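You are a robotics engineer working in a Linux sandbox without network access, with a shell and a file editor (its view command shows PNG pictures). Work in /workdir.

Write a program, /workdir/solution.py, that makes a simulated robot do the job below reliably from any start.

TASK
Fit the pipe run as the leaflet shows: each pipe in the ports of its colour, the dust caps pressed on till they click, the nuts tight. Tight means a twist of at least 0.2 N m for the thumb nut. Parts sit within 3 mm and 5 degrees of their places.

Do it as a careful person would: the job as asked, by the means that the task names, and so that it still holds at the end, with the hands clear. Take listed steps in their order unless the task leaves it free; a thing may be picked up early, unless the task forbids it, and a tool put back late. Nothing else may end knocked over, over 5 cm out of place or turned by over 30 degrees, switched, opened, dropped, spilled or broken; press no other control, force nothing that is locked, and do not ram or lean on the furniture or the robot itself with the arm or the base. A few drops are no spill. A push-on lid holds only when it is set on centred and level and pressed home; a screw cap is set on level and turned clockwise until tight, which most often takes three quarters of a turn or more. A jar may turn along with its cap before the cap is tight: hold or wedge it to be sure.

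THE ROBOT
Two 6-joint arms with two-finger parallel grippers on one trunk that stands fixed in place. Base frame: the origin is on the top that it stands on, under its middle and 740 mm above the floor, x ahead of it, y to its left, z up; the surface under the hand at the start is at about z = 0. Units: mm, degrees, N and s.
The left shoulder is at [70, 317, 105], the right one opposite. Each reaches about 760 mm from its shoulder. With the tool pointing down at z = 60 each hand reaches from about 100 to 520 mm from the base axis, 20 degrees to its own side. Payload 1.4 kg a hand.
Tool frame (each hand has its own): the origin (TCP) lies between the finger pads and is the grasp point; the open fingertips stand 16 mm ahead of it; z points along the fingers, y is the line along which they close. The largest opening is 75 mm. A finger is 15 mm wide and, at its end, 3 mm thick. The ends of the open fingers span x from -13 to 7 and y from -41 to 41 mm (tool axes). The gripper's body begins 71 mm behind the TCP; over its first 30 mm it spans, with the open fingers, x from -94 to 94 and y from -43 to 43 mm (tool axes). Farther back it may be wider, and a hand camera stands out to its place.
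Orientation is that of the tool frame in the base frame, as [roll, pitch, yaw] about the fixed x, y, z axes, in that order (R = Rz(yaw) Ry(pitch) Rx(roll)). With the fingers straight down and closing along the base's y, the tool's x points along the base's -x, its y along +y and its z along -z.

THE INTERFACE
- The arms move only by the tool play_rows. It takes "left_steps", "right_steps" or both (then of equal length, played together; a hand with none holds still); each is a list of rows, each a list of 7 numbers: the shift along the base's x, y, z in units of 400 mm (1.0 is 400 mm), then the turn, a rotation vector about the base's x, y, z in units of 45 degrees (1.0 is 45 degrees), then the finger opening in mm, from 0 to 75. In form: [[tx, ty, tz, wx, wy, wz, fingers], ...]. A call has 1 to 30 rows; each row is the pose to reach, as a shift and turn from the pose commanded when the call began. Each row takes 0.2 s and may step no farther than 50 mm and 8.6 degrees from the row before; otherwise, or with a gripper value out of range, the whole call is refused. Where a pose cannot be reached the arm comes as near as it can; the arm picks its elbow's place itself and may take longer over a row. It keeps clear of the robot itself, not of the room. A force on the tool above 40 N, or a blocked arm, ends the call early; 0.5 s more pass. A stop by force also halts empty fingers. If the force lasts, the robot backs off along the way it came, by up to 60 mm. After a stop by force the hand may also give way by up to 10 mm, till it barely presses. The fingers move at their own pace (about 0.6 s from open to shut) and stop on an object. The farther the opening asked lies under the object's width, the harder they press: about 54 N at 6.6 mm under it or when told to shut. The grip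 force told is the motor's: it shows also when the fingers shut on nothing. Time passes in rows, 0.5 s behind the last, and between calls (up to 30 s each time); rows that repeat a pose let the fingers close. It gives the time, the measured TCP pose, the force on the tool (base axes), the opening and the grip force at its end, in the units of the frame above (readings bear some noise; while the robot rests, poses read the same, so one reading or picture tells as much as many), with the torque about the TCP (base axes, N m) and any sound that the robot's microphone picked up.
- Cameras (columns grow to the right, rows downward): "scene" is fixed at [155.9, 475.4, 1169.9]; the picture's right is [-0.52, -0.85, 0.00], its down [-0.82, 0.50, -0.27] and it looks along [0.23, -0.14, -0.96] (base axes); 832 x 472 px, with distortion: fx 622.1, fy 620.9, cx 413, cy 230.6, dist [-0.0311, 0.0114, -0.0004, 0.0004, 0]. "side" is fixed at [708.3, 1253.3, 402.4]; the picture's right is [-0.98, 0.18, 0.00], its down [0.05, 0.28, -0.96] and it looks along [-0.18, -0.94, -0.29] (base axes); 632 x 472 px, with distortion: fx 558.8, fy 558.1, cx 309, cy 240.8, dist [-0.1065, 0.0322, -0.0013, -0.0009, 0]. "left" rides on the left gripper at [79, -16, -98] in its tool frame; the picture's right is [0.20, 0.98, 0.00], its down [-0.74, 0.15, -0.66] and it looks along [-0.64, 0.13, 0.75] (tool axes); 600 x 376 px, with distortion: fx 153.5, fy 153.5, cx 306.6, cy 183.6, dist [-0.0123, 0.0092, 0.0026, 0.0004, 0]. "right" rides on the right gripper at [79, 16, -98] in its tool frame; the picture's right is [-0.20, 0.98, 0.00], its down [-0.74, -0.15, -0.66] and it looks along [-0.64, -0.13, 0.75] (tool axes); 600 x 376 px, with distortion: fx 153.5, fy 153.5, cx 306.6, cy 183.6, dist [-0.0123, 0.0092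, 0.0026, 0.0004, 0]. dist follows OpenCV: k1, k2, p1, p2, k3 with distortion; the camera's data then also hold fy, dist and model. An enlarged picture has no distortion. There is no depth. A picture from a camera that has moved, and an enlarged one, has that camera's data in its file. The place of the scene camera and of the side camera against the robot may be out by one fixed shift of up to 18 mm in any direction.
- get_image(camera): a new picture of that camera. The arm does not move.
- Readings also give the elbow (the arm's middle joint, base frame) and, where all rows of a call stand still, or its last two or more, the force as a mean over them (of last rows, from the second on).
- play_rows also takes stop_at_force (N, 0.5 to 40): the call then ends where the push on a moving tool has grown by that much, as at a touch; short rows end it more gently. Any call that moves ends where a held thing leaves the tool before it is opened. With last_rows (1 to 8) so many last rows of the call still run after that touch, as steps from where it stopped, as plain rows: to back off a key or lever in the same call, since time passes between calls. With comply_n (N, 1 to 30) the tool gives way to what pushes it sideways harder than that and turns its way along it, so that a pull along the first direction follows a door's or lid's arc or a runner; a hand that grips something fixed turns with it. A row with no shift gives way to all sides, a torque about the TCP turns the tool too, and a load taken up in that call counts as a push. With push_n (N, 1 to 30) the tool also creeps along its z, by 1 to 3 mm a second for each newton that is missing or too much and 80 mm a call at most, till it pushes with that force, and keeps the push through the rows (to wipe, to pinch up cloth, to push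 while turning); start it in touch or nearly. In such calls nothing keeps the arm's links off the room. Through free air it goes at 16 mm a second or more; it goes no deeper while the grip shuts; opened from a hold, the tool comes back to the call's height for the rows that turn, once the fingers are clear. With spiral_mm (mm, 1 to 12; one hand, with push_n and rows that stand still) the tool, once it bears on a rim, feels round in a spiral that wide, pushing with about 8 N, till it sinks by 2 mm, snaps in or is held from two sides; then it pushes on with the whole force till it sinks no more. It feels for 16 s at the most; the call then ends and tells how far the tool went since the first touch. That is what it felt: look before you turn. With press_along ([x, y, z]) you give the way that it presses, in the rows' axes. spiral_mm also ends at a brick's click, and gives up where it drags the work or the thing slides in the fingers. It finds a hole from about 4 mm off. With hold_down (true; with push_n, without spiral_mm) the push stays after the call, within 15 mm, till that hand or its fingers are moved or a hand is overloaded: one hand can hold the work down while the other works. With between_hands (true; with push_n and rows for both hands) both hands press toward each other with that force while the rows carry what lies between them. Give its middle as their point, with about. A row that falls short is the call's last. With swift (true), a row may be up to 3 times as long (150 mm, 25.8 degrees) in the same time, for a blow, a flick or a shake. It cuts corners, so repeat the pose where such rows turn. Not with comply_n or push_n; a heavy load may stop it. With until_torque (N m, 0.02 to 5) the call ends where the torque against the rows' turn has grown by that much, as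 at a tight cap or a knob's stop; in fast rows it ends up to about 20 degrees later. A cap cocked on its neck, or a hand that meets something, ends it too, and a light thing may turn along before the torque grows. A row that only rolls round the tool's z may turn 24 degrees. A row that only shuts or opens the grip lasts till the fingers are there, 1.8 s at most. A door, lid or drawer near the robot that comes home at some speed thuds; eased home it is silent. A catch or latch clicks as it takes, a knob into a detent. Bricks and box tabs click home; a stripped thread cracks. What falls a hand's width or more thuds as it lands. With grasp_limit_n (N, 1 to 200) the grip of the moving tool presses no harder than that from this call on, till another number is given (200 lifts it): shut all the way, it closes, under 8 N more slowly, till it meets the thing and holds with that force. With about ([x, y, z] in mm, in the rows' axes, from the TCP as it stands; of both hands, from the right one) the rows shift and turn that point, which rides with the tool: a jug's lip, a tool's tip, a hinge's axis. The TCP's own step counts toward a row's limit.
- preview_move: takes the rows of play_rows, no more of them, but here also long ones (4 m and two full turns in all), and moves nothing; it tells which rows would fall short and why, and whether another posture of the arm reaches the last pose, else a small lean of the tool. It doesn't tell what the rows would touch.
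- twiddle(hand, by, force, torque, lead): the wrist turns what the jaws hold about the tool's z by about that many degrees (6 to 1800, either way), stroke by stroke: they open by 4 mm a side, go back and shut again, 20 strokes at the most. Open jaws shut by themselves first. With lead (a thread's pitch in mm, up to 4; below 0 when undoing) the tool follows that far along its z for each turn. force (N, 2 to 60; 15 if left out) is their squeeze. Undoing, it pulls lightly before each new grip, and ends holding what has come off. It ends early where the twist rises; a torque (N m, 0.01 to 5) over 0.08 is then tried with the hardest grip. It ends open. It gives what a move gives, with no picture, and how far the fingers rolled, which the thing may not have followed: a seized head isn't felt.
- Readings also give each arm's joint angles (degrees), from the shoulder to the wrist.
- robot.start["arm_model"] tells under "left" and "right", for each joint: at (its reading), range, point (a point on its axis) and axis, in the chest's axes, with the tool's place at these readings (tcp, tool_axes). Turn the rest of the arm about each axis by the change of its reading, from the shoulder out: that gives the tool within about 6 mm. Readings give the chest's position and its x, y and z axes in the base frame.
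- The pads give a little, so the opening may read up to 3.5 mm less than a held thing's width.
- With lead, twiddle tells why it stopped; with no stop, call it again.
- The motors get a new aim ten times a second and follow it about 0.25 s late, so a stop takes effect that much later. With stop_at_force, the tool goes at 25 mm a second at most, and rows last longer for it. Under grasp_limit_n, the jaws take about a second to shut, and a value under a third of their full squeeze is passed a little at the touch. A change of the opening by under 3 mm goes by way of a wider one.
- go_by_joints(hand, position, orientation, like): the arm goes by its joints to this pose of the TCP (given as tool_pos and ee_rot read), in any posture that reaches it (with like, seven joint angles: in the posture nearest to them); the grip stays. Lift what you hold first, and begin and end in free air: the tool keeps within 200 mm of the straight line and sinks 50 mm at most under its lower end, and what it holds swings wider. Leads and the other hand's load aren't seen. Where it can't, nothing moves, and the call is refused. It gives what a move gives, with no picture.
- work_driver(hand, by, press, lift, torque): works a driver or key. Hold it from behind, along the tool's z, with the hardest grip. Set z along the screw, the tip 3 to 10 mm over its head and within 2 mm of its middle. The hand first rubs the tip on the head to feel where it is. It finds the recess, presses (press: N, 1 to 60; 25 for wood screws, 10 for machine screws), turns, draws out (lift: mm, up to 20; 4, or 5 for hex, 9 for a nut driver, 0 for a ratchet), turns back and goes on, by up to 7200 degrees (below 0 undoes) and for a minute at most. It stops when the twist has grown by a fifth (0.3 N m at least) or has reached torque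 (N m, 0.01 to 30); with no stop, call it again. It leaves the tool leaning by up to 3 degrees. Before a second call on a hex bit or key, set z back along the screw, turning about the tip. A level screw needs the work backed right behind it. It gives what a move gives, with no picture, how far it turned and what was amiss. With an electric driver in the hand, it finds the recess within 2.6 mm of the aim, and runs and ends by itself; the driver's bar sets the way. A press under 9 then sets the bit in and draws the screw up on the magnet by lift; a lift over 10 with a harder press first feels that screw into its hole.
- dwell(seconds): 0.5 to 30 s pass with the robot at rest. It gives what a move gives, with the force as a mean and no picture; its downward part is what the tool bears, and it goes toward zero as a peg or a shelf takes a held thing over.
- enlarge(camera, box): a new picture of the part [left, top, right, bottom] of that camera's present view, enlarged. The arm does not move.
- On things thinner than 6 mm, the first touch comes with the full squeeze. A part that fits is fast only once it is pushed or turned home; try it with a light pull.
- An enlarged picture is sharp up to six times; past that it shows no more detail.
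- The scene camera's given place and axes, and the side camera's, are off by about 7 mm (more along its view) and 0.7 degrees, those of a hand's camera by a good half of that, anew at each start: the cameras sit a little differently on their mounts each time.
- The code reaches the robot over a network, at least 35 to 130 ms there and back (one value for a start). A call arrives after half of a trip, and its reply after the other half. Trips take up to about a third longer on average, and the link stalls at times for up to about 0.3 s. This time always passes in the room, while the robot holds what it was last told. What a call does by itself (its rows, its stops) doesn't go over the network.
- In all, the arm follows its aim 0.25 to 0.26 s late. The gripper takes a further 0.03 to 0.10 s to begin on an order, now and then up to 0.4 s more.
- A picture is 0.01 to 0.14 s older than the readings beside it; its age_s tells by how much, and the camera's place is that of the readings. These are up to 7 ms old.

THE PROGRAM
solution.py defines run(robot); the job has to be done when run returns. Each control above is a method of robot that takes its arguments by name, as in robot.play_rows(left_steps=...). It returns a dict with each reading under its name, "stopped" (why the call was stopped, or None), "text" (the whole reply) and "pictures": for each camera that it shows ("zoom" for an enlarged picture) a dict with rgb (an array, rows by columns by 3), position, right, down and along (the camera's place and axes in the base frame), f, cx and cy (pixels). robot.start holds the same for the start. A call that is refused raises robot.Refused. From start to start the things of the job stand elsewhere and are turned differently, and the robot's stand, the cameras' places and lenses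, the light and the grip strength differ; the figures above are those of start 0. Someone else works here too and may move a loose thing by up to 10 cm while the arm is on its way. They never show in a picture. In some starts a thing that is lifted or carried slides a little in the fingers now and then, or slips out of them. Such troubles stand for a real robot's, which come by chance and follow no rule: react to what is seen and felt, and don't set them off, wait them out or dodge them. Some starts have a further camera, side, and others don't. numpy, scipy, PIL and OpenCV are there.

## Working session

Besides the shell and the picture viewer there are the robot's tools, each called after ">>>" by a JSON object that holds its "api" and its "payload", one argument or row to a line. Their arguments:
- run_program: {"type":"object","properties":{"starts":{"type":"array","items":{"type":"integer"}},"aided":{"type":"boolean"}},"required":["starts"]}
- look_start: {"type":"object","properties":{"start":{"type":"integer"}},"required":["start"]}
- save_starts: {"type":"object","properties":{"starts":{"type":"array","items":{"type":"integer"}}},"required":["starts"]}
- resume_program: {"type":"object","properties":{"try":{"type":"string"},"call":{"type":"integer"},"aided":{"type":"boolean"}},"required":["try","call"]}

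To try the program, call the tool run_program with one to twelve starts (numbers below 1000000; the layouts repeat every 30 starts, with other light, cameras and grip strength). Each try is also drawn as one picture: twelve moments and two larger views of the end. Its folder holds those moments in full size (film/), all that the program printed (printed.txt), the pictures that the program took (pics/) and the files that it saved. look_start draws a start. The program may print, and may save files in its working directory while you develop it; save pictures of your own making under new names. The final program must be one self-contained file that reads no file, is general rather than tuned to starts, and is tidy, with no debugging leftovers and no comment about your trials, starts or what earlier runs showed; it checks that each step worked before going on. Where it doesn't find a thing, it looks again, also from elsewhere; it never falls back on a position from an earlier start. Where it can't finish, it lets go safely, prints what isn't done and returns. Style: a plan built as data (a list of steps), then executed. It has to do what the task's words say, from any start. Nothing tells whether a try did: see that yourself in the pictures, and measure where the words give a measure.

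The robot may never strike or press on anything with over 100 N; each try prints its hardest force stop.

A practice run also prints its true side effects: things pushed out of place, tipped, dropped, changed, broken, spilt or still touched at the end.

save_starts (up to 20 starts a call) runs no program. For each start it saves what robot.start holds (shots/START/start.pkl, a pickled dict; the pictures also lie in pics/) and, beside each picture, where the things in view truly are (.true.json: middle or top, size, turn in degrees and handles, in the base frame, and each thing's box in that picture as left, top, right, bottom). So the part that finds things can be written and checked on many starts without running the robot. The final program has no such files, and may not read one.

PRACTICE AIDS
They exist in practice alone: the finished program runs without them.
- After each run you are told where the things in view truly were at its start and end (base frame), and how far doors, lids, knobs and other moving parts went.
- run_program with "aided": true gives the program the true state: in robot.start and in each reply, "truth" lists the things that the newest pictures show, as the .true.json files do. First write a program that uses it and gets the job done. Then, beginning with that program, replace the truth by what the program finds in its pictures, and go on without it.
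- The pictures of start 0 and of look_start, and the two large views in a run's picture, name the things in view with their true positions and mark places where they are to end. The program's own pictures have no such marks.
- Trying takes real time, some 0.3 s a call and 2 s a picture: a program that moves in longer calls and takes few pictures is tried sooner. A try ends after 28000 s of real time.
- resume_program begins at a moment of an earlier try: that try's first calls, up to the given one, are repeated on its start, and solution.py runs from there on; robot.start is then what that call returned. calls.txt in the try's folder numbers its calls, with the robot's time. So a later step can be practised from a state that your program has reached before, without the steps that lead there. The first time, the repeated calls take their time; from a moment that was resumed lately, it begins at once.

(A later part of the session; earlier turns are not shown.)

```bash
cd /workdir && ls && wc -l src/*
```

```text
build.py
cal.pkl
cal2_0.pkl
cal2_11.pkl
cal2_13.pkl
cal2_18.pkl
cal2_2.pkl
cams.pkl
dev.py
e2.py
e3.py
e4.py
e5.py
e6.py
e7.py
e8.py
e9.py
ed.py
ex.py
exams.pkl
finger.pkl
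geo0.py
mock.py
mont.py
mv.py
p1.py
p10.py
p2.py
p3.py
p4.py
p5.py
p6.py
p7.py
p8.py
p9.py
pics
runs
shots
solution.py
src
src_013
src_014
src_017
start0
t1.py
t10.py
t11.py
t12.py
t13.py
t14.py
t15.py
t16.py
t17.py
t18.py
t19.py
t2.py
t20.py
t21.py
t22.py
t23.py
t24.py
t25.py
t26.py
t27.py
t28.py
t29.py
t3.py
t30.py
t31.py
t32.py
t33.py
t34.py
t35.py
t36.py
t37.py
t38.py
t39.py
t4.py
t40.py
t41.py
t42.py
t43.py
t44.py
t45.py
t46.py
t47.py
t48.py
t49.py
t5.py
t50.py
t51.py
t52.py
t53.py
t54.py
t55.py
t56.py
t57.py
t58.py
t6.py
t7.py
t8.py
t9.py
truth.py
v
view.py
   164 src/a_geom.py
   409 src/b_vision.py
   311 src/c_models.py
   126 src/d_world.py
   162 src/e_space.py
   219 src/f_arm.py
   256 src/g_see.py
   228 src/g_seek.py
   239 src/h_plan.py
   506 src/i_skills.py
    99 src/y_dbg.py
    36 src/z_run.py
  2755 total
```

```bash
cd /workdir && cat src/i_skills.py
```

```text
# ---------------------------------------------------------------- handling the parts

PADS = np.array([(0.0, -6.0, 9.0), (0.0, 6.0, 9.0)])
JOINT_COARSENESS = np.array([30, 0.3, 4, 0.3, 0.3, 0.1])
SEARCH = np.array([(0, 0), (0, 0), (0, 1.5), (0, -1.5), (1.5, 0), (-1.5, 0), (0, 3), (0, -3), (2.2, 1.5), (-2.2, -1.5)])
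THREAD_LENGTH, THREAD_PITCH, TIGHT = 7.0, 1.25, 0.65


class Lost(Trouble):
    """A thing is not where it was believed to be."""


def close_in(arm, errors, weight):
    """One small move that lessens errors(q), rows of x, y and z in mm, made with the joints that are best at it."""
    now = errors(arm.q)
    rates = np.stack([(errors(arm.q + 0.1 * joint) - now) / 0.1 for joint in np.eye(6)], -1)
    A, b = (rates * np.array(weight)[:, None]).reshape(-1, 6), -(now * weight).ravel()
    arm.trim(np.linalg.solve(A.T @ A + np.diag(JOINT_COARSENESS ** 2), A.T @ b))


def squared(kind, held):
    """A thing's pose in the tool once the pads have turned its sides flat against them. A pipe stays as it is."""
    if kind.stand:
        return held
    normal = held[:3, np.abs(held[1, :3]).argmax()]
    flat = np.cross(normal, (0.0, 1.0, 0.0))
    swing = turn(np.degrees(np.arcsin(np.linalg.norm(flat))) * unit(flat) * np.sign(normal[1]))
    return pose(PADS.mean(0), swing) @ pose(-PADS.mean(0)) @ held


class Handling:
    """One carry as it is done: the arm takes the thing, and sets it down or guides it onto its seat."""

    def __init__(self, lookout, carry):
        self.lookout, self.scene, self.fixture = lookout, lookout.scene, lookout.fixture
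        self.carry, self.arm, self.thing, self.kind = carry, carry.arm, carry.thing, carry.thing.kind
        self.width, self.planned = carry.grips.width, squared(self.kind, inv(carry.grip))
        self.goal, self.rise = inv(self.fixture.where()) @ carry.goal @ carry.grip @ self.planned, 0.0

    def grasp_pose(self):
        return self.thing.where() @ self.carry.turn @ self.carry.grip

    def sight(self, shift, by_colour):
        """Looks at the loose thing, which may have been moved by about this much."""
        kind, thing = self.kind, self.thing
        self.scene.loosen(thing, resting_spread(kind, thing.where(), shift, shift / 2, (1 if kind.round else 9, 1, 0.1, 0.3, 0.1, 1)))
        least, sure = (0.35, 0.7 if kind.stand else 0.52) if by_colour else (0.33 + 0.07 * (shift > 1), 0.0)
        if not self.lookout.correct(self.arm, thing, self.lookout.snap(self.arm, thing), least, sure):
            raise Lost(f"the {kind.name} is not where it was")

    def take(self):
        """Brings the hand to the loose thing, looking as it comes, and closes on it."""
        arm = self.arm
        arm.set_grip(self.carry.grips.opening)
        self.lookout.travel(arm, arm.joints(backed(self.grasp_pose(), LOOK_FROM)))
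        for _ in range(3):
            self.sight(3.0, not self.thing.examined)
            if np.linalg.norm(backed(self.grasp_pose(), LOOK_FROM)[:3, 3] - arm.where()[:3, 3]) < 8:
                break
            arm.glide(backed(self.grasp_pose(), LOOK_FROM))
        arm.glide(backed(self.grasp_pose(), LOOK_CLOSE))
        self.sight(0.4, False)
        self.grasp(self.grasp_pose(), self.carry.grip)

    def lift(self):
        self.arm.glide(raised(self.arm.where(), LIFT), stride=CREEP)

    def reach(self, tool):
        """Brings the open fingers to this pose, from behind it."""
        arm, behind = self.arm, backed(tool, LOOK_CLOSE)
        if np.linalg.norm(behind[:3, 3] - arm.where()[:3, 3]) > 6:
            arm.glide(behind, stride=8)
        for _ in range(3):
            if np.abs(place(inv(tool) @ arm.where(), PADS.mean(0))[:2]).max() > 2.5:
                close_in(arm, lambda q: place(arm.where(q), PADS) - place(behind, PADS), (0.7, 0.7, 0.7))
        arm.glide(backed(tool, 0.6 * LOOK_CLOSE), backed(tool, 1.0), stride=8)
        for _ in range(5):
            miss = (place(arm.where(), PADS) - place(tool, PADS)).mean(0)
            dbg("grasp miss", miss, "push", arm.push())  #dbg
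            if abs(miss[2]) < 1.2 and np.linalg.norm(miss) < 2.2 or arm.push() > 6:
                break
            close_in(arm, lambda q: place(arm.where(q), PADS) - place(tool, PADS), (0.7, 0.7, 0.7))
        if np.linalg.norm(miss) > 4:
            raise Trouble(f"something is in the way of the fingers at the {self.kind.name}")

    def grasp(self, tool, grip_pose):
        arm, kind = self.arm, self.kind
        self.reach(tool)
        off = nudge_of(inv(arm.where()) @ tool) * (1, 0, 1, kind.stand > 0, 1, 0)
        arm.set_grip(0)
        dbg("closed", arm.width, arm.squeeze, "off", off)  #dbg
        if not self.holding():
            raise Lost(f"the fingers missed the {kind.name}")
        self.scene.put(self.thing, nudge(off) @ squared(kind, inv(grip_pose)), arm, np.zeros((6, 6)))
        self.scene.loosen(self.thing, self.play_in_grip(1.0, 1.2) + spread_of(0, 0, 0, 0.6 * (kind.stand > 0), 0, 0))

    def holding(self):
        return abs(self.arm.width - self.width + 1) < 3.5 and self.arm.squeeze > 8

    def play_in_grip(self, shift, swing):
        """The spread of a thing that may have slid this far between the pads, and swung about the closing line."""
        to_thing = carry_over(inv(self.thing.pose) @ pose(PADS.mean(0)))
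        return to_thing @ spread_of(shift, 0.3, 0.8 * shift, 0.5, swing, 0.5) @ to_thing.T

    def check_hold(self):
        """Looks at how the thing sits in the fingers, and tells whether it has slid."""
        arm, thing, before = self.arm, self.thing, self.thing.where()
        if not self.holding():
            raise Lost(f"the {self.kind.name} slipped out")
        picture = self.lookout.snap(arm, thing, thing.kind.around(before, 8))
        fits = []
        for slack in ((3, 3), (7, 12)):
            if not fits or fits[0].support < 0.55:
                loose = self.play_in_grip(*slack) + spread_of(0, 0, 0, (slack[1] - 3) * (self.kind.stand > 0), 0, 0)
                fits.append(fit_body([self.scene.view(arm, picture, thing)], thing.solids(), before, loose))
        fit = fits[-1] if fits[-1].support > fits[0].support + 0.05 else fits[0]
        moves = place(fit.pose, self.kind.tips) - place(before, self.kind.tips)
        across = np.linalg.norm(np.cross(moves, unit(place(before, self.kind.tips) - arm.camera()[:3, 3])), axis=1).max()
        slid = fit.support > 0.3 and across > 1.5
        dbg("hold", "across", across, "sup", fit.support, nudge_of(inv(before) @ fit.pose), "SLID" * int(slid))  #dbg
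        if slid:
            self.scene.put(thing, inv(arm.where()) @ fit.pose, arm, self.play_in_grip(2, 2))
        self.lookout.correct(arm, thing, picture, 0.25)
        return slid

    def check_reach(self):
        """Makes sure that the thing, as it now sits in the fingers, is held well and can be brought to its goal."""
        off = nudge_of(pose(-PADS.mean(0)) @ self.thing.pose @ inv(self.planned) @ pose(PADS.mean(0)))
        space = Space(self.scene, self.arm, self.width + 4, (self.thing,), None, CAUTIONS[3])
        ends = self.arm.joints(np.array([self.tool_at(0), self.tool_at(self.rise + HOVER)]))
        dbg("off plan", off, "room", joint_room(ends), "gap", space.gaps(ends[0]) if joint_room(ends[0]) > -9 else None)  #dbg
        loosely = off[2] > 5 or self.kind.round and abs(off[0]) > 5
        if loosely or joint_room(ends).min() < -2 or space.gaps(ends[0]).min() < -3:
            raise Trouble(f"the {self.kind.name} sits badly in the fingers")

    def misses(self, q=None):
        """How far each tip of the held thing lies from where it is to end, in the goal's level frame."""
        now = inv(self.fixture.where()) @ self.arm.where(q) @ self.thing.pose
        return (place(now, self.kind.tips) - place(self.goal, self.kind.tips)) @ self.kind.level_frame(self.goal)[:3, :3]

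    def height(self):
        return self.misses()[:, 2].max()

    def tool_at(self, height, yaw=0.0):
        return self.fixture.where() @ raised(self.goal, height) @ flat_pose(0, 0, 0, yaw) @ inv(self.thing.pose)

    def sight_fixture(self, points):
        return self.lookout.correct(self.arm, self.fixture, self.lookout.snap(self.arm, self.fixture, points), 0.3)

    def take_aim(self):
        """Looks at the held thing and at its seat."""
        if self.check_hold():
            self.check_reach()
        points = np.vstack([self.kind.around(self.fixture.where() @ self.goal, 45), self.kind.around(self.thing.where(), 5)])
        if not self.sight_fixture(points) and not self.sight_fixture(None):
            raise Trouble("the base plate does not show where it should")

    def step_to(self, height, aside=0.0):
        wanted = np.c_[aside + np.zeros((len(self.kind.tips), 2)), np.full(len(self.kind.tips), height)]
        close_in(self.arm, lambda q: self.misses(q) - wanted, (1.0, 1.0, 0.5))
        dbg("step", height, "miss", self.misses().ravel(), "lag", self.arm.aim - self.arm.q, "F", self.arm.force, "push", self.arm.push())  #dbg

    def line_up(self, aside):
        """Brings the tips just over their holes or pins, or this far beside them."""
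        for _ in range(3):
            misses = self.misses()
            if np.abs(misses[:, :2]).max() > 5 or np.abs(misses[:, 2] - self.rise - 6).max() > 5.5:
                self.arm.glide(self.tool_at(self.rise + 7), stride=CREEP)
                self.take_aim()
        for _ in range(6):
            misses = self.misses()
            if np.abs(misses[:, :2] - aside).max() < 0.4 and np.abs(misses[:, 2] - self.rise - 2.5).max() < 2:
                break
            self.step_to(np.clip(misses[:, 2].mean(), self.rise + 2, self.rise + 3), aside)

    def sink(self, height, aside, force):
        """Lowers the thing by small steps until it is down to this height or bears on something with this force."""
        for _ in range(14):
            before = self.misses()[:, 2].mean()
            self.step_to(before - 2, aside)
            if self.height() < height or self.arm.push() > force and self.misses()[:, 2].mean() > before - 1:
                break

    def is_over(self, seat):
        """Whether the held thing is on its holes or pins already. If so, it is to end turned as it is."""
        now = inv(self.fixture.where()) @ self.thing.where()
        goal = max(seat.pose @ self.kind.turns, key=lambda T: T[:3, 0] @ now[:3, 0])
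        off = place(inv(goal) @ now, self.kind.tips) - self.kind.tips
        over = tilt_of(now) < 12 and np.abs(off[:, :2]).max() < 4 and off[:, 2].max() < seat.rise + 2
        if over:
            self.goal = goal
        return over

    def enter(self, seat, attempt):
        """Brings the thing over its seat, and tries there and then beside there, until the attempt finds no tip blocked."""
        self.rise, blocked = seat.rise, np.ones(len(self.kind.tips), bool)
        if self.is_over(seat) and not attempt(0.0).any():
            return
        self.lift()
        self.withdraw(HOVER)
        self.check_hold()
        self.check_reach()
        self.lookout.travel(self.arm, self.arm.joints(self.tool_at(self.rise + HOVER)))
        self.take_aim()
        for x, y in sorted(SEARCH, key=lambda by: np.hypot(by[0] * (2.2 if self.kind.stand else 1.0), by[1])):
            aside = np.c_[x + 0 * blocked, y * blocked]
            self.line_up(aside)
            blocked = attempt(aside)
            if not blocked.any():
                return
            dbg("ON RIM", x, y, self.misses().ravel())  #dbg
            self.withdraw(7)
            self.take_aim()
        raise Trouble(f"the {self.kind.name} does not go on")

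    def slip_in(self, aside):
        """Lowers the tips into their holes or over their pins, and tells which of them are blocked."""
        self.sink(self.rise - (5 if self.kind.round else 7), aside, 4.5)
        if not self.kind.round:
            self.check_hold()
        misses = self.misses()
        return (misses[:, 2] > self.rise - 4) | (np.linalg.norm(misses[:, :2], axis=1) > 4.5)

    def withdraw(self, clear):
        """Lifts the held thing until its tips are this far above their holes or pins."""
        for _ in range(8):
            misses = self.misses()
            if misses[:, 2].min() > self.rise + clear - 3 or np.abs(misses[:, :2]).max() > 15:
                break
            self.arm.glide(self.tool_at(min(self.rise + clear, misses[:, 2].mean() + 20)), stride=CREEP)

    def lower(self):
        """Slides the thing down its guides to just above its seat."""
        stalls = 0
        while self.height() > 7:
            before = self.height()
            self.arm.glide(self.tool_at(max(2.0, before - 20)), stride=CREEP)
            dbg("lower", self.misses().ravel(), "push", self.arm.push())  #dbg
            stalls += self.height() > before - 2
            if stalls > 3:
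                raise Trouble(f"the {self.kind.name} jams")

    def clicked(self):
        return any("snap" in sound or "click" in sound for sound in self.arm.sounds)

    def press(self, forces, done):
        for force in forces:
            self.arm.bear(force)
            dbg("press", force, self.misses().ravel(), "F", self.arm.force, "push", self.arm.push(), self.arm.sounds)  #dbg
            if done():
                break

    def let_go(self, above=0.0):
        self.scene.put(self.thing, raised(self.goal, above), self.fixture, spread_of(0.4, 0.4, 0.7, 0.3, 0.3, 0.3))
        self.arm.bear(0)
        self.arm.set_grip(self.width + 2 * LET_GO)

    def gap_to_seat(self):
        """Draws back, and sees how far the thing stands above its seat."""
        arm, thing = self.arm, self.thing
        for back in (LIFT, 15.0):
            arm.draw_back(back)
            self.scene.put(thing, self.goal, self.fixture, spread_of(0.5, 0.5, 3.5, 1, 1 if self.kind.round else 2, 0.3))
            self.sight_fixture(self.kind.around(thing.where(), 45))
            if self.lookout.correct(arm, thing, self.lookout.snap(arm, thing), 0.35):
                gaps = place(inv(self.goal) @ thing.pose, self.kind.tips)[:, 2] - self.kind.tips[:, 2]
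                dbg("SEATED", self.kind.name, gaps)  #dbg
                return gaps.max()
        raise Lost(f"the {self.kind.name} is not on its seat")

    def seat_with(self, seat, press_home):
        """Puts the thing on its seat, and takes hold of it again for as long as it is not home."""
        for attempt in range(3):
            self.enter(seat, self.slip_in)
            self.lower()
            home, held = press_home(attempt), self.thing.pose
            self.let_go()
            if self.gap_to_seat() < 2 + 0.4 * attempt and home:
                self.scene.put(self.thing, self.goal, self.fixture, spread_of(0.4, 0.4, 0.7, 0.3, 0.3, 0.3))
                return
            self.grasp(self.thing.where() @ inv(held), inv(held))
        raise Trouble(f"the {self.kind.name} does not go home")

    def push_on(self, seat):
        def press_home(attempt):
            self.press((3, 6, 10) if attempt == 0 else (6, 12, 18), lambda: attempt == 0 and self.height() < 1)
            return True
        self.seat_with(seat, press_home)

    def click_on(self, seat):
        def press_home(attempt):
            self.press((5, 9, 13, 18, 26), self.clicked)
            return self.clicked() or attempt > 0
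        self.arm.sounds.clear()
        self.seat_with(seat, press_home)

    def catch_thread(self, aside):
        """Rests the nut on its stud, turns it a little, and tells by a light pull whether it is still loose."""
        arm = self.arm
        self.sink(self.rise - 4, aside, 3.0)
        try:
            arm.follow([arm.joints(self.tool_at(self.height() - 3, yaw)) for yaw in np.arange(-7.5, -61, -7.5)], SLOW, 8.0)
            rest = self.height()
            arm.glide(self.tool_at(rest + 8, -60), stride=CREEP)
        except Slipped:
            return np.array([False])
        dbg("nut pulled", rest, self.height() - rest, arm.force, arm.sounds)  #dbg
        return np.array([self.height() > rest + 4.5])

    def holds_twist(self):
        """Twists the nut with the hardest grip, and tells whether it stands against that."""
        arm = self.arm
        arm.set_grip(0)
        if not self.holding():
            raise Lost("the thumb nut is not on its stud")
        for twist in (0.6 * TIGHT, TIGHT, TIGHT, TIGHT, TIGHT):
            before = arm.q[5]  #dbg
            try:
                arm.bear(0, twist)
            except Slipped:
                return True
            dbg("twist", twist, "turned", before - arm.q[5], arm.twist())  #dbg
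            if arm.twist() > 0.8 * TIGHT or arm.twist() < 0.3 * twist:
                break
        return arm.twist() > 0.6 * TIGHT

    def turn_along(self, path):
        """Turns the nut through these readings with a light grip, and tells whether it has grown stiff."""
        try:
            self.arm.follow(list(path), SLOW + 4, 8.0)
        except Slipped:
            return True
        dbg("turned", "twist", self.arm.twist(), "M", DBG["plays"][-1]["moment"], self.arm.width, self.arm.squeeze)  #dbg
        return self.arm.twist() > 0.3

    def take_up_stroke(self):
        """Brings the open fingers of the arm that turns it best around the nut. Gives the stroke in the base plate's frame."""
        nut, opening = self.thing, self.kind.width + 2 * SIDE_ROOM
        middle = self.fixture.where() @ raised(self.goal, THREAD_LENGTH / 2)
        self.arm.draw_back(LIFT)
        strokes = {arm: best_stroke(Space(self.scene, arm, opening, (nut,)), self.kind, middle) for arm in self.scene.arms}
        self.arm = arm = max(strokes, key=lambda each: strokes[each][1] * (1.5 if each is self.arm else 1.0))
        if strokes[arm][0] is None:
            raise Trouble("no room to turn the thumb nut")
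        stroke = inv(self.fixture.where()) @ strokes[arm][0]
        dbg("stroke", arm.hand, len(stroke), turn_of(stroke[0, :3, :3] @ TOOL_DOWN))  #dbg
        arm.set_grip(opening)
        self.lookout.travel(arm, arm.joints(backed(self.fixture.where() @ stroke[0], LIFT)))
        self.sight_fixture(self.kind.around(nut.where(), 70))
        self.scene.put(nut, raised(self.goal, THREAD_LENGTH), self.fixture, spread_of(0.4, 0.4, 3, 0.3, 0.3, 0.3))
        self.lookout.correct(arm, nut, self.lookout.snap(arm, nut), 0.35)
        self.reach(self.fixture.where() @ stroke[0])
        return stroke

    def tighten(self):
        """Runs the nut down stroke by stroke with a grip that slips before it can do harm, and then twists it tight."""
        stroke, arm = self.take_up_stroke(), self.arm
        back, forth = (arm.joints(raised(self.fixture.where() @ stroke, by)) for by in (0.0, -1.0))
        turns, stiff = 0.0, False

        def step_reached():
            return int(np.abs(back - arm.q).max(1).argmin())
        while turns < THREAD_LENGTH / THREAD_PITCH + 4:
            if (stiff or turns > THREAD_LENGTH / THREAD_PITCH + 1) and self.holds_twist():
                return
            arm.set_grip(self.kind.width - 3.5)
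            if not self.holding():
                raise Lost("the thumb nut is not on its stud")
            rest = forth[min(step_reached() + 1, len(forth) - 1):]
            stiff = any(self.turn_along(piece) for piece in np.array_split(rest, 1 if turns < 4.3 else (len(rest) + 8) // 9))
            turns += max(1, step_reached()) * STROKE_STEP / 360
            dbg("turns", turns, stiff)  #dbg
            arm.set_grip(self.kind.width + 2 * SIDE_ROOM)
            arm.follow(list(back[max(0, step_reached() - 1)::-1]), SLOW + 4, 8.0)
        raise Trouble("the thumb nut does not come tight")

    def screw_on(self, seat):
        self.enter(seat, self.catch_thread)
        for _ in range(3):
            self.let_go(THREAD_LENGTH)
            tight = False
            try:
                self.tighten()
                tight = True
                self.let_go()
                if self.gap_to_seat() < 3:
                    return
            except Trouble as trouble:
                dbg("TROUBLE nut", trouble)  #dbg
                if tight and isinstance(trouble, Lost):
                    return
                if isinstance(trouble, Lost):
                    raise
                self.arm.bad_postures.append(self.arm.q)
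        raise Trouble("the thumb nut does not go down tight")

    def set_down(self, upright):
        """Lowers the thing onto the bench, where it is to stand upright or else to tip over as it will."""
        arm, thing, kind = self.arm, self.thing, self.kind
        self.check_hold()
        self.lookout.travel(arm, arm.joints(self.tool_at(LIFT)))
        self.check_hold()
        arm.glide(self.tool_at(LIFT - 10), self.tool_at(5), stride=CREEP)
        self.sink(-12, self.misses()[:, :2], 2.5)
        T = thing.where()
        dbg("set down", self.misses().ravel(), tilt_of(T))  #dbg
        arm.bear(0)
        T = flat_pose(*T[:2, 3], kind.stand, yaw_of(T)) if upright else T
        self.scene.put(thing, T, None, resting_spread(kind, T, 3, 1))
        arm.set_grip(self.width + 2 * (SIDE_ROOM if upright else LET_GO))
        arm.draw_back(LOOK_FROM)

    def put_aside(self):
        """Takes the held thing off its guides, if it is on them, and sets it down on a free spot."""
        self.withdraw(HOVER)
        self.check_hold()
        self.goal, self.rise = inv(self.fixture.where()) @ spot_for_held(self.scene, self.fixture, self.thing, self.width), 0.0
        self.set_down(False)


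class Fitter(Seeker):
    """Fits the parts one after another, and picks up again after what goes wrong."""

    handling = None

    def find_parts(self):
        self.survey()
        for part in self.missing():
            self.seek(part)

    def loose(self, kind):
        """The parts of this kind that are still to be fitted and whose places are known, of which there must be one."""
        wanted = [part for part in self.parts if part.kind is kind and part.parent is None]
        if not set(wanted) & set(self.scene.things):
            self.seek(wanted[0])
        found = [part for part in wanted if part in self.scene.things]
        if not found:
            raise Trouble(f"no {kind.name} was found")
        return found

    def advance(self, seat, skill):
        """Does the next carry that this seat calls for, and tells whether the seat is filled."""
        carry, final = best_carry(self.scene, self.fixture, self.loose(seat.kind), seat)
        dbg("carry", carry.thing.kind.name, carry.arm.hand, carry.thing.kind.families.index(carry.grips), turn_of(carry.grip[:3, :3] @ TOOL_DOWN), carry.grip[:3, 3], "from", carry.thing.where()[:3, 3].round(), "to", carry.goal[:3, 3].round(), "tilt", tilt_of(carry.goal))  #dbg
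        upright = tilt_of(carry.goal) < 1 and not carry.thing.examined
        self.handling = Handling(self, carry)
        self.handling.take()
        if final:
            skill(self.handling, seat)
        else:
            self.handling.lift()
            self.handling.set_down(upright)
        self.handling = None
        if not final and not upright:
            self.seek(carry.thing)
        return final

    def fill(self, seat, skill):
        """Brings a part to this seat and makes it fast there."""
        mishaps = 0
        for _ in range(24):
            try:
                self.recover(mishaps)
                if self.advance(seat, skill):
                    return
            except Trouble as trouble:
                dbg("TROUBLE", type(trouble).__name__, trouble)  #dbg
                self.arms[0].robot.get_image(camera="scene")  #dbg
                mishaps += 1 if self.handling else 3
                if mishaps > 8 or self.handling and self.handling.thing.parent is self.fixture and not isinstance(trouble, Lost):
                    raise
                if self.handling and not isinstance(trouble, Slipped):
                    self.handling.arm.bad_postures.append(self.handling.arm.q)
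        raise Trouble(f"the {seat.kind.name} could not be fitted")

    def free_hand(self):
        """Empties the hand after a carry that went wrong, and draws it back."""
        arm, thing = self.handling.arm, self.handling.thing
        if thing.parent is arm and self.handling.holding():
            self.handling.put_aside()
        opening, self.handling = self.handling.width + 2 * LET_GO, None
        if thing.parent is arm:
            self.forget(thing)
        arm.set_grip(max(arm.width + 6, opening))
        if arm.where()[2, 3] < 160:
            arm.draw_back(LIFT)

    def recover(self, mishaps):
        """Finds the thing again after a carry that went wrong, and its neighbours too if this is not the first time."""
        if self.handling:
            thing = self.handling.thing
            self.free_hand()
            self.seek(thing)
            for part in self.parts * (mishaps % 2 == 0):
                if part is not thing and part.parent is None and np.linalg.norm(part.where()[:3, 3] - thing.where()[:3, 3]) < 130:
                    self.seek(part)

    def stand_back(self):
        """Sets down what a hand still holds, and takes both hands away from the work."""
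        for tidy in [self.free_hand] * bool(self.handling) + [lambda arm=arm: self.travel(arm, arm.rest) for arm in self.arms]:
            try:
                tidy()
            except Trouble as trouble:
                print(f"While standing back: {trouble}.")
```

```bash
cd /workdir && cat src/f_arm.py src/z_run.py && cat build.py && cat t21.py t58.py
```

```text
# ---------------------------------------------------------------- driving an arm

IDLE_LAG, LAG_PER_LOAD = np.array([0.47, 0.42, 0.5, 0.68, 0.58, 0.62]), np.array([0, 0.08, 0.085, 0.15, 0.9, 0])
LAG_BIAS = np.array([0, -0.13, -0.13, 0, 0, 0])
GEAR_PLAY = np.array([0.18, 0.05, 0.02, 0.05, 0.08, 0.05])
JOINT_SPRING = np.radians([80.0, 80.0, 80.0, 25.0, 10.0, 10.0])
HOME = np.array([0.0, -35.0, 110.0, 80.0, 0.0, 0.0])
REST_POSTURES = [np.array([-8.0, 105.0, 80.0, 0.0, 0.0]), HOME[1:]]
OPEN = 75.0
FAST, SLOW, CREEP = 36.0, 14.0, 6.0


class Trouble(Exception):
    """A step did not go as planned."""


class Slipped(Trouble):
    """A move ended because the held thing did not follow the fingers."""


def friction_lag(q, way):
    """How far each joint trails its aim while it turns this way (from -1 to 1)."""
    return LAG_BIAS + way * (IDLE_LAG + LAG_PER_LOAD * np.abs(weight_torques(q)))


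class Arm:
    """Moves one arm along paths of joint readings, with commands that lead each joint by its friction's lag."""

    def __init__(self, robot, hand):
        self.robot, self.hand = robot, hand
        self.terms, self.parent, self.gain = ARM_TERMS.copy(), None, np.ones(3)
        self.lens = Picture(robot.start["pictures"][hand])
        self.q = self.aim = self.rest = joints_of(hand, robot.start[hand + "_joint angles"])
        self.grip, self.sounds, self.bad_postures = OPEN, [], []
        self.read(robot.start)
        self.last_look = self.where()

    def where(self, q=None):
        """The true pose of the tool, as far as it is known."""
        q = self.q if q is None else q
        before, behind = arm_ends(self.hand, self.terms)
        return before @ forward(self.hand, q + joint_errors(q, self.terms)) @ behind

    def camera(self, q=None):
        mount = self.terms[MOUNT]
        return self.where(q) @ shifted(camera_mount(self.hand), mount[:3]) @ pose(R=turn(mount[3:]))

    def joints(self, T):
        """The readings at which the tool truly has this pose, or each of a stack of poses."""
        before, behind = arm_ends(self.hand, self.terms)
        q = inverse(self.hand, inv(before) @ T @ inv(behind))
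        return q - joint_errors(q - joint_errors(q, self.terms), self.terms)

    def nearest(self, T, q):
        """Readings near q and within the joints' range that bring the tool to this place, turned as nearly right as may be."""
        exact = self.joints(T)
        if (exact > JOINT_LOW).all() and (exact < JOINT_HIGH).all():
            return exact
        best = least_squares(lambda q: nudge_of(inv(T) @ self.where(q)) * (1, 1, 1, 0.2, 0.2, 0.2),
                             np.clip(q, JOINT_LOW + 1, JOINT_HIGH - 1), bounds=(JOINT_LOW + 0.5, JOINT_HIGH - 0.5), max_nfev=20)
        if np.linalg.norm(best.fun) > 2.5:
            raise Trouble(f"the {self.hand} arm cannot go straight on")
        return best.x

    def link_balls(self, q):
        """Balls along the upper arm (the first four), the forearm and the wrist with its motor."""
        _, places, axes = chain(self.hand, q)
        places[5] += MOTOR_OUT * axes[4]
        _, shoulder, elbow, knuckle, wrist, motor = place(arm_ends(self.hand, self.terms)[0], places)
        balls = [(*(shoulder + share * (elbow - shoulder)), 42) for share in (0.2, 0.4, 0.6, 0.8)]
        balls += [(*(elbow + share * (knuckle - elbow)), 52 if share in (0, 1) else 42) for share in (0, 0.25, 0.5, 0.75, 1)]
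        return np.array(balls + [(*wrist, 42), (*motor, 48)])

    def solids(self, q=None):
        """The arm as a list of (solids, pose), for what it hides."""
        q = self.q if q is None else q
        _, (foot, shoulder, elbow, knuckle, wrist, _), axes = chain(self.hand, q)
        links = [Rod(shoulder, elbow, 40), Rod(elbow, knuckle, 40), Rod(knuckle, wrist, 36), Rod(wrist, wrist + 1.6 * MOTOR_OUT * axes[4], 36)]
        x, y, _ = foot
        stand = [box((x - 38, x + 38), (y - 102, y + 102), (0, 4)), post(x, y, 0, 65, 40), post(x, y, 65, 150, 56)]
        return [(links + stand, arm_ends(self.hand, self.terms)[0]), (gripper_solids(self.width), self.where(q))]

    def read(self, reply):
        name = self.hand + "_"
        turned = Rotation.from_euler("xyz", reply[name + "ee_rot"], degrees=True).as_matrix()
        motors = joints_of(self.hand, reply[name + "joint angles"])
        again = inverse(self.hand, pose(reply[name + "tool_pos"], turned))
        if np.abs(again - motors).max() < 0.4:
            motors = (motors + again) / 2
        self.q = np.clip(self.q, motors - GEAR_PLAY, motors + GEAR_PLAY)
        self.width, self.squeeze = max(0.0, reply[name + "grip_width"]), reply[name + "grasp_force"]
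        self.force = np.array(reply[name + "force"])
        self.sounds += [line for line in reply.get("text", "").splitlines() if line.startswith("heard")]

    def anchor(self):
        """Makes the commanded pose known, by commanding the present one outright."""
        aim = np.clip(self.q, JOINT_LOW + 1, JOINT_HIGH - 1)
        T = forward(self.hand, aim)
        angles = Rotation.from_matrix(T[:3, :3]).as_euler("xyz", degrees=True)
        self.aim = aim
        try:
            self.read(self.robot.go_by_joints(hand=self.hand, position=list(T[:3, 3]), orientation=list(angles)))
        except self.robot.Refused:
            dbg("ANCHOR REFUSED")  #dbg
            self.play([aim])

    def play(self, aims):
        aims = [np.clip(aim, JOINT_LOW, JOINT_HIGH) for aim in aims]
        aims = [q for a, b in zip([self.aim] + aims, aims) for q in self.rows_between(a, b, 46.0, 8.3)]
        for first in range(0, len(aims), 30):
            origin, rows = forward(self.hand, self.aim), []
            for aim in aims[first:first + 30]:
                T = forward(self.hand, aim)
                rows.append([*(T[:3, 3] - origin[:3, 3]) / 400, *turn_of(T[:3, :3] @ origin[:3, :3].T) / 45, self.grip])
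            try:
                reply = self.robot.play_rows(**{self.hand + "_steps": rows})
            except self.robot.Refused as refusal:
                raise Trouble(f"a move of the {self.hand} arm was refused: {refusal}") from None
            self.aim = aim
            self.read(reply)
            dbg_play(self, reply)  #dbg
            if reply["stopped"] or "out of reach" in reply["text"]:
                dbg("STOPPED", reply["stopped"], self.force, self.width, [l[-110:] for l in reply["text"].splitlines() if "out of reach" in l])  #dbg
                self.anchor()
                why = reply["stopped"] or "would meet" in reply["text"] and "it came too near the robot itself"
                if why:
                    raise (Slipped if "left the tool" in why else Trouble)(f"the {self.hand} arm was stopped: {why}")

    def rows_between(self, a, b, stride, swing):
        """Even steps from a to b, none of which shifts the tool by more than stride or turns it by more than swing."""
        rates = np.array([jacobian(self.hand, q) @ (b - a) for q in (a, (a + b) / 2, b)])
        shift, turned = (np.linalg.norm(part, axis=1).max() for part in (rates[:, :3], rates[:, 3:]))
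        count = int(max(1, np.ceil(max(shift / stride, turned / swing, np.abs(b - a).max() / swing))))
        return [a + (b - a) * (k + 1) / count for k in range(count)]

    def follow(self, path, stride=FAST, swing=None):
        """Goes through the joint readings of path, by at most stride mm and swing degrees a row."""
        aims, last, lead = [], self.q, self.eased(0.9)
        for point in path:
            moving = np.abs(point - last) > 0.12
            lead = np.where(moving, friction_lag(point, np.sign(point - last)), lead)
            point = np.where(moving, point, last)
            aims += [q + lead for q in self.rows_between(last, point, stride, swing or min(7.0, stride / 3))]
            aims += aims[-1:] * (stride > 20)
            self.q, last = np.where(np.abs(point - last) > 1, point - lead, self.q), point
        self.play(aims + aims[-1:])
        if stride > 20 and np.abs(self.q - last).max() > 4:
            self.anchor()
            if np.abs(self.q - last).max() > 8:
                raise Trouble(f"the {self.hand} arm fell short")

    def eased(self, share):
        """The joints' present lag, cut down to this share of what friction can hold."""
        return np.clip(self.aim - self.q, friction_lag(self.q, -share), friction_lag(self.q, share))

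    def glide(self, *poses, stride=SLOW):
        """Takes the tool along straight lines through these poses."""
        path = [self.q]
        for start, end in zip((self.where(),) + poses, poses):
            way = nudge_of(inv(start) @ end)
            count = int(np.linalg.norm(way[:3]) / 18) + 1
            for k in range(count):
                path.append(self.nearest(start @ nudge(way * (k + 1) / count), path[-1]))
        self.follow(path[1:], stride)

    def draw_back(self, by):
        """Takes the tool back along its fingers, or else upward."""
        try:
            self.glide(backed(self.where(), by))
        except Trouble:
            self.glide(raised(self.where(), by))

    def trim(self, change):
        """Turns the joints by these small angles, and eases the pull on those that are to stay."""
        lag, way = self.aim - self.q, np.sign(change)
        lead = np.where(way * lag > way * friction_lag(self.q, 0.6 * way), lag, friction_lag(self.q, 0.75 * way))
        aim = self.q + np.where(np.abs(change) > 0.04, change + lead, self.eased(0.6))
        self.play([(self.aim + 2 * aim) / 3, aim, aim])

    def lead_for(self, push=0.0, twist=0.0):
        """How far each joint's aim must lead for the tool to push down (N) and to twist clockwise (N m) that hard."""
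        rates = jacobian(self.hand, self.q)
        return -(np.degrees(rates[2]) / 1000 * push + rates[5] * twist) / JOINT_SPRING

    def bear(self, push=0.0, twist=0.0):
        """Pushes and twists from where the tool is, on top of what the joints' friction takes."""
        lead = self.lead_for(push, twist)
        aim = self.q + lead + friction_lag(self.q, 0.8 * np.clip(lead / 0.4, -1, 1))
        self.play([(2 * self.aim + aim) / 3, (self.aim + 2 * aim) / 3, aim, aim])

    def push(self):
        """About how hard the tool pushes down, by how far the shoulder trails its aim."""
        return (self.aim - self.q - friction_lag(self.q, 1.0))[1] / self.lead_for(1.0)[1]

    def twist(self):
        """About how hard the tool twists clockwise, by how far the last joint trails its aim."""
        return (self.aim - self.q - friction_lag(self.q, -1.0))[5] / self.lead_for(0.0, 1.0)[5]

        self.grip = float(np.clip(opening, 0, OPEN))
        self.play([self.aim] * 3)

    def picture(self, window=(0, 0, 600, 376)):
        picture = Picture(self.robot.enlarge(camera=self.hand, box=[int(v) for v in window])["pictures"]["zoom"])
        dbg_picture(picture)  #dbg
        return picture

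    def window(self, points, margin=6.0):
        """The part of the camera's view that holds those of these points that it can see."""
        uv = self.lens.pixels(place(inv(self.camera()), points))
        uv = uv[self.lens.inside(uv, -10)]
        if not len(uv):
            raise Trouble(f"the {self.hand} camera cannot see the place")
        low, high, size = uv.min(0) - margin, uv.max(0) + margin, self.lens.size
        extent = size * np.clip(((high - low) / size).max(), 1 / 6, 1)
        corner = np.clip((low + high - extent) / 2, 0, size - extent)
        return np.r_[corner, corner + extent].round()


# ---------------------------------------------------------------- the job

PLAN = [
    ("press the dust caps on", cap_seats(), Handling.click_on),
    ("lay the black blocks", block_seats("black"), Handling.push_on),
    ("plug in the short pipes", pipe_seats("yellow", "blue", "red"), Handling.push_on),
    ("lay the brown blocks", block_seats("brown"), Handling.push_on),
    ("plug in the long pipes", pipe_seats("purple", "green"), Handling.push_on),
    ("lay the cream blocks", block_seats("cream"), Handling.push_on),
    ("tighten the thumb nuts", nut_seats(), Handling.screw_on),
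]


def run(robot):
    robot = Counted(robot)  #dbg
    todo = [(name, seat, skill) for name, seats, skill in PLAN for seat in seats]
    fitter = Fitter(robot, [seat.kind for _, seat, _ in todo])
    if RESUME:  #dbg
        fitter = dbg_load(RESUME, robot); del todo[:len(todo) - fitter.left]; fitter.get_bearings = fitter.find_parts = lambda: None  #dbg
    try:
        fitter.get_bearings()
        fitter.find_parts()
        while todo:
            fitter.left = len(todo); vars(fitter).pop("get_bearings", 0); vars(fitter).pop("find_parts", 0); dbg_snap(fitter, f"{19 - len(todo)} {todo[0][1].kind.name}")  #dbg
            _, seat, skill = todo[0]
            fitter.fill(seat, skill)
            todo.pop(0)
    except Trouble as trouble:
        print(f"Stopped, since {trouble}.")
    except Exception:  #dbg
        print(traceback.format_exc()[-400:]); dbg_save(); return  #dbg
    fitter.stand_back()
    print("Not done: " + "; ".join(dict.fromkeys(name for name, _, _ in todo)) + "." if todo else "The pipe run is fitted.")
    print(19 - len(todo), DBG["t"], DBG["pics"], round(time.time() - DBG["wall"]), sum("TROUBLE" in l for l in DBG["lines"])); dbg_save()  #dbg
import sys,glob,pickle,base64
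# python3 build.py [tail.py|final] [rundir call]: library + tail -> solution.py ; with rundir+call embeds that snapshot as RESUME
a=sys.argv[1:];final=a[:1]==['final']
files=sorted(glob.glob('/workdir/src/[a-%s]_*.py'%('x' if final else 'y')))
src=''.join(open(f).read() for f in files)
if not final:
    if len(a)>2:
        S=pickle.load(open(f'/workdir/runs/{a[1]}/log.pkl','rb'))['snaps'][int(a[2])];print(S[0])
        src+=f"\nRESUME = base64.b64decode({base64.b64encode(S[1])!r})\nDBG['calls'] = {int(a[2])}\n"
    else: src+="\nRESUME = None\n"
src+=open(a[0] if a and not final else '/workdir/src/z_run.py').read()
if final: src=''.join(l for l in src.splitlines(True) if '#dbg' not in l)
open('/workdir/solution.py','w').write(src);compile(src,'solution.py','exec');print(len(src.splitlines()),'lines')
# dry run of the skills with the kinematic mock and vision switched off
from t19 import *
exec(open('src/z_run.py').read())
real_fit=fit_body
fit_body=lambda v,s,g,*a,**k: Fit(g,np.eye(6),1.,50.)
import t19,dev;dev.fit_body=fit_body
for s in map(int,sys.argv[1:]):
    job=true_job(s,Fitter);m=job.arms[0].robot._robot
    for a in job.arms: m.q[a.hand]=a.q.copy();a.anchor()
    Lookout.correct=lambda *a,**k:True;Seeker.seek=lambda *a:None
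    Arm.twist=lambda a:0.7*(a.grip==0);Handling.catch_thread=(lambda old:lambda h,a:old(h,a)&False)(Handling.catch_thread)
    pr=m.play_rows
    def play_rows(**k):
        r=pr(**k)
        for h in SIDE:
            w=job.handling.width if job.handling else 0
            if r[h+"_grip_width"]<w: r[h+"_grip_width"]=w-1;r[h+"_grasp_force"]=50
        r['text']='heard: snap';return r
    m.play_rows=play_rows;os.chdir('/tmp');t0=time.time()
    try:
      for _,seats,skill in PLAN:
        for seat in seats:
            if any(p.kind is seat.kind and p.parent is None for p in job.parts): m.cur=seat.kind;job.fill(seat,skill)
    except Exception: print(traceback.format_exc()[-900:])
    open('/tmp/dry.txt','w').write('\n'.join(DBG['lines']));print(s,m.t,m.n,time.time()-t0,[l[:150] for l in DBG['lines'] if 'TROUBLE' in l or 'RIM' in l][:5]);DBG['lines'].clear();os.chdir('/workdir')
# summary of a full run: python3 t58.py 017
import glob,re,sys,pickle,collections
import numpy as np
for d in sorted(glob.glob(f'runs/{sys.argv[1]}_start*'),key=lambda d:int(d.split('start')[1])):
    L=open(d+'/log.txt').read().splitlines();P=pickle.load(open(d+'/log.pkl','rb'))['plays']
    heard=collections.Counter(re.sub(r'[\d.]+','',l[6:]).strip()[:22] for p in P for l in p['text'].splitlines() if l.startswith('heard'))
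    tw=[];last=None
    for l in L:
        if '] twist' in l: last=l.split()[-1]
        if 'STOPPED' in l and 'left the tool' in l: last=(last or '')+'s'
        if 'SEATED thumb' in l: tw.append(last);last=None
    seated=[float(max(map(float,re.search(r'\[([^\]]*)\]$',l).group(1).split()))) for l in L if 'SEATED' in l]
    print(d[5:],dict(heard),'twist',*tw,'rim',sum('ON RIM' in l for l in L),'seat %.1f n%d'%(max(seated),len(seated)),'Fmax %.0f'%max(np.linalg.norm(p['force']) for p in P),'carries',sum(' carry ' in l for l in L),'troubles',sum('TROUBLE' in l for l in L))
```

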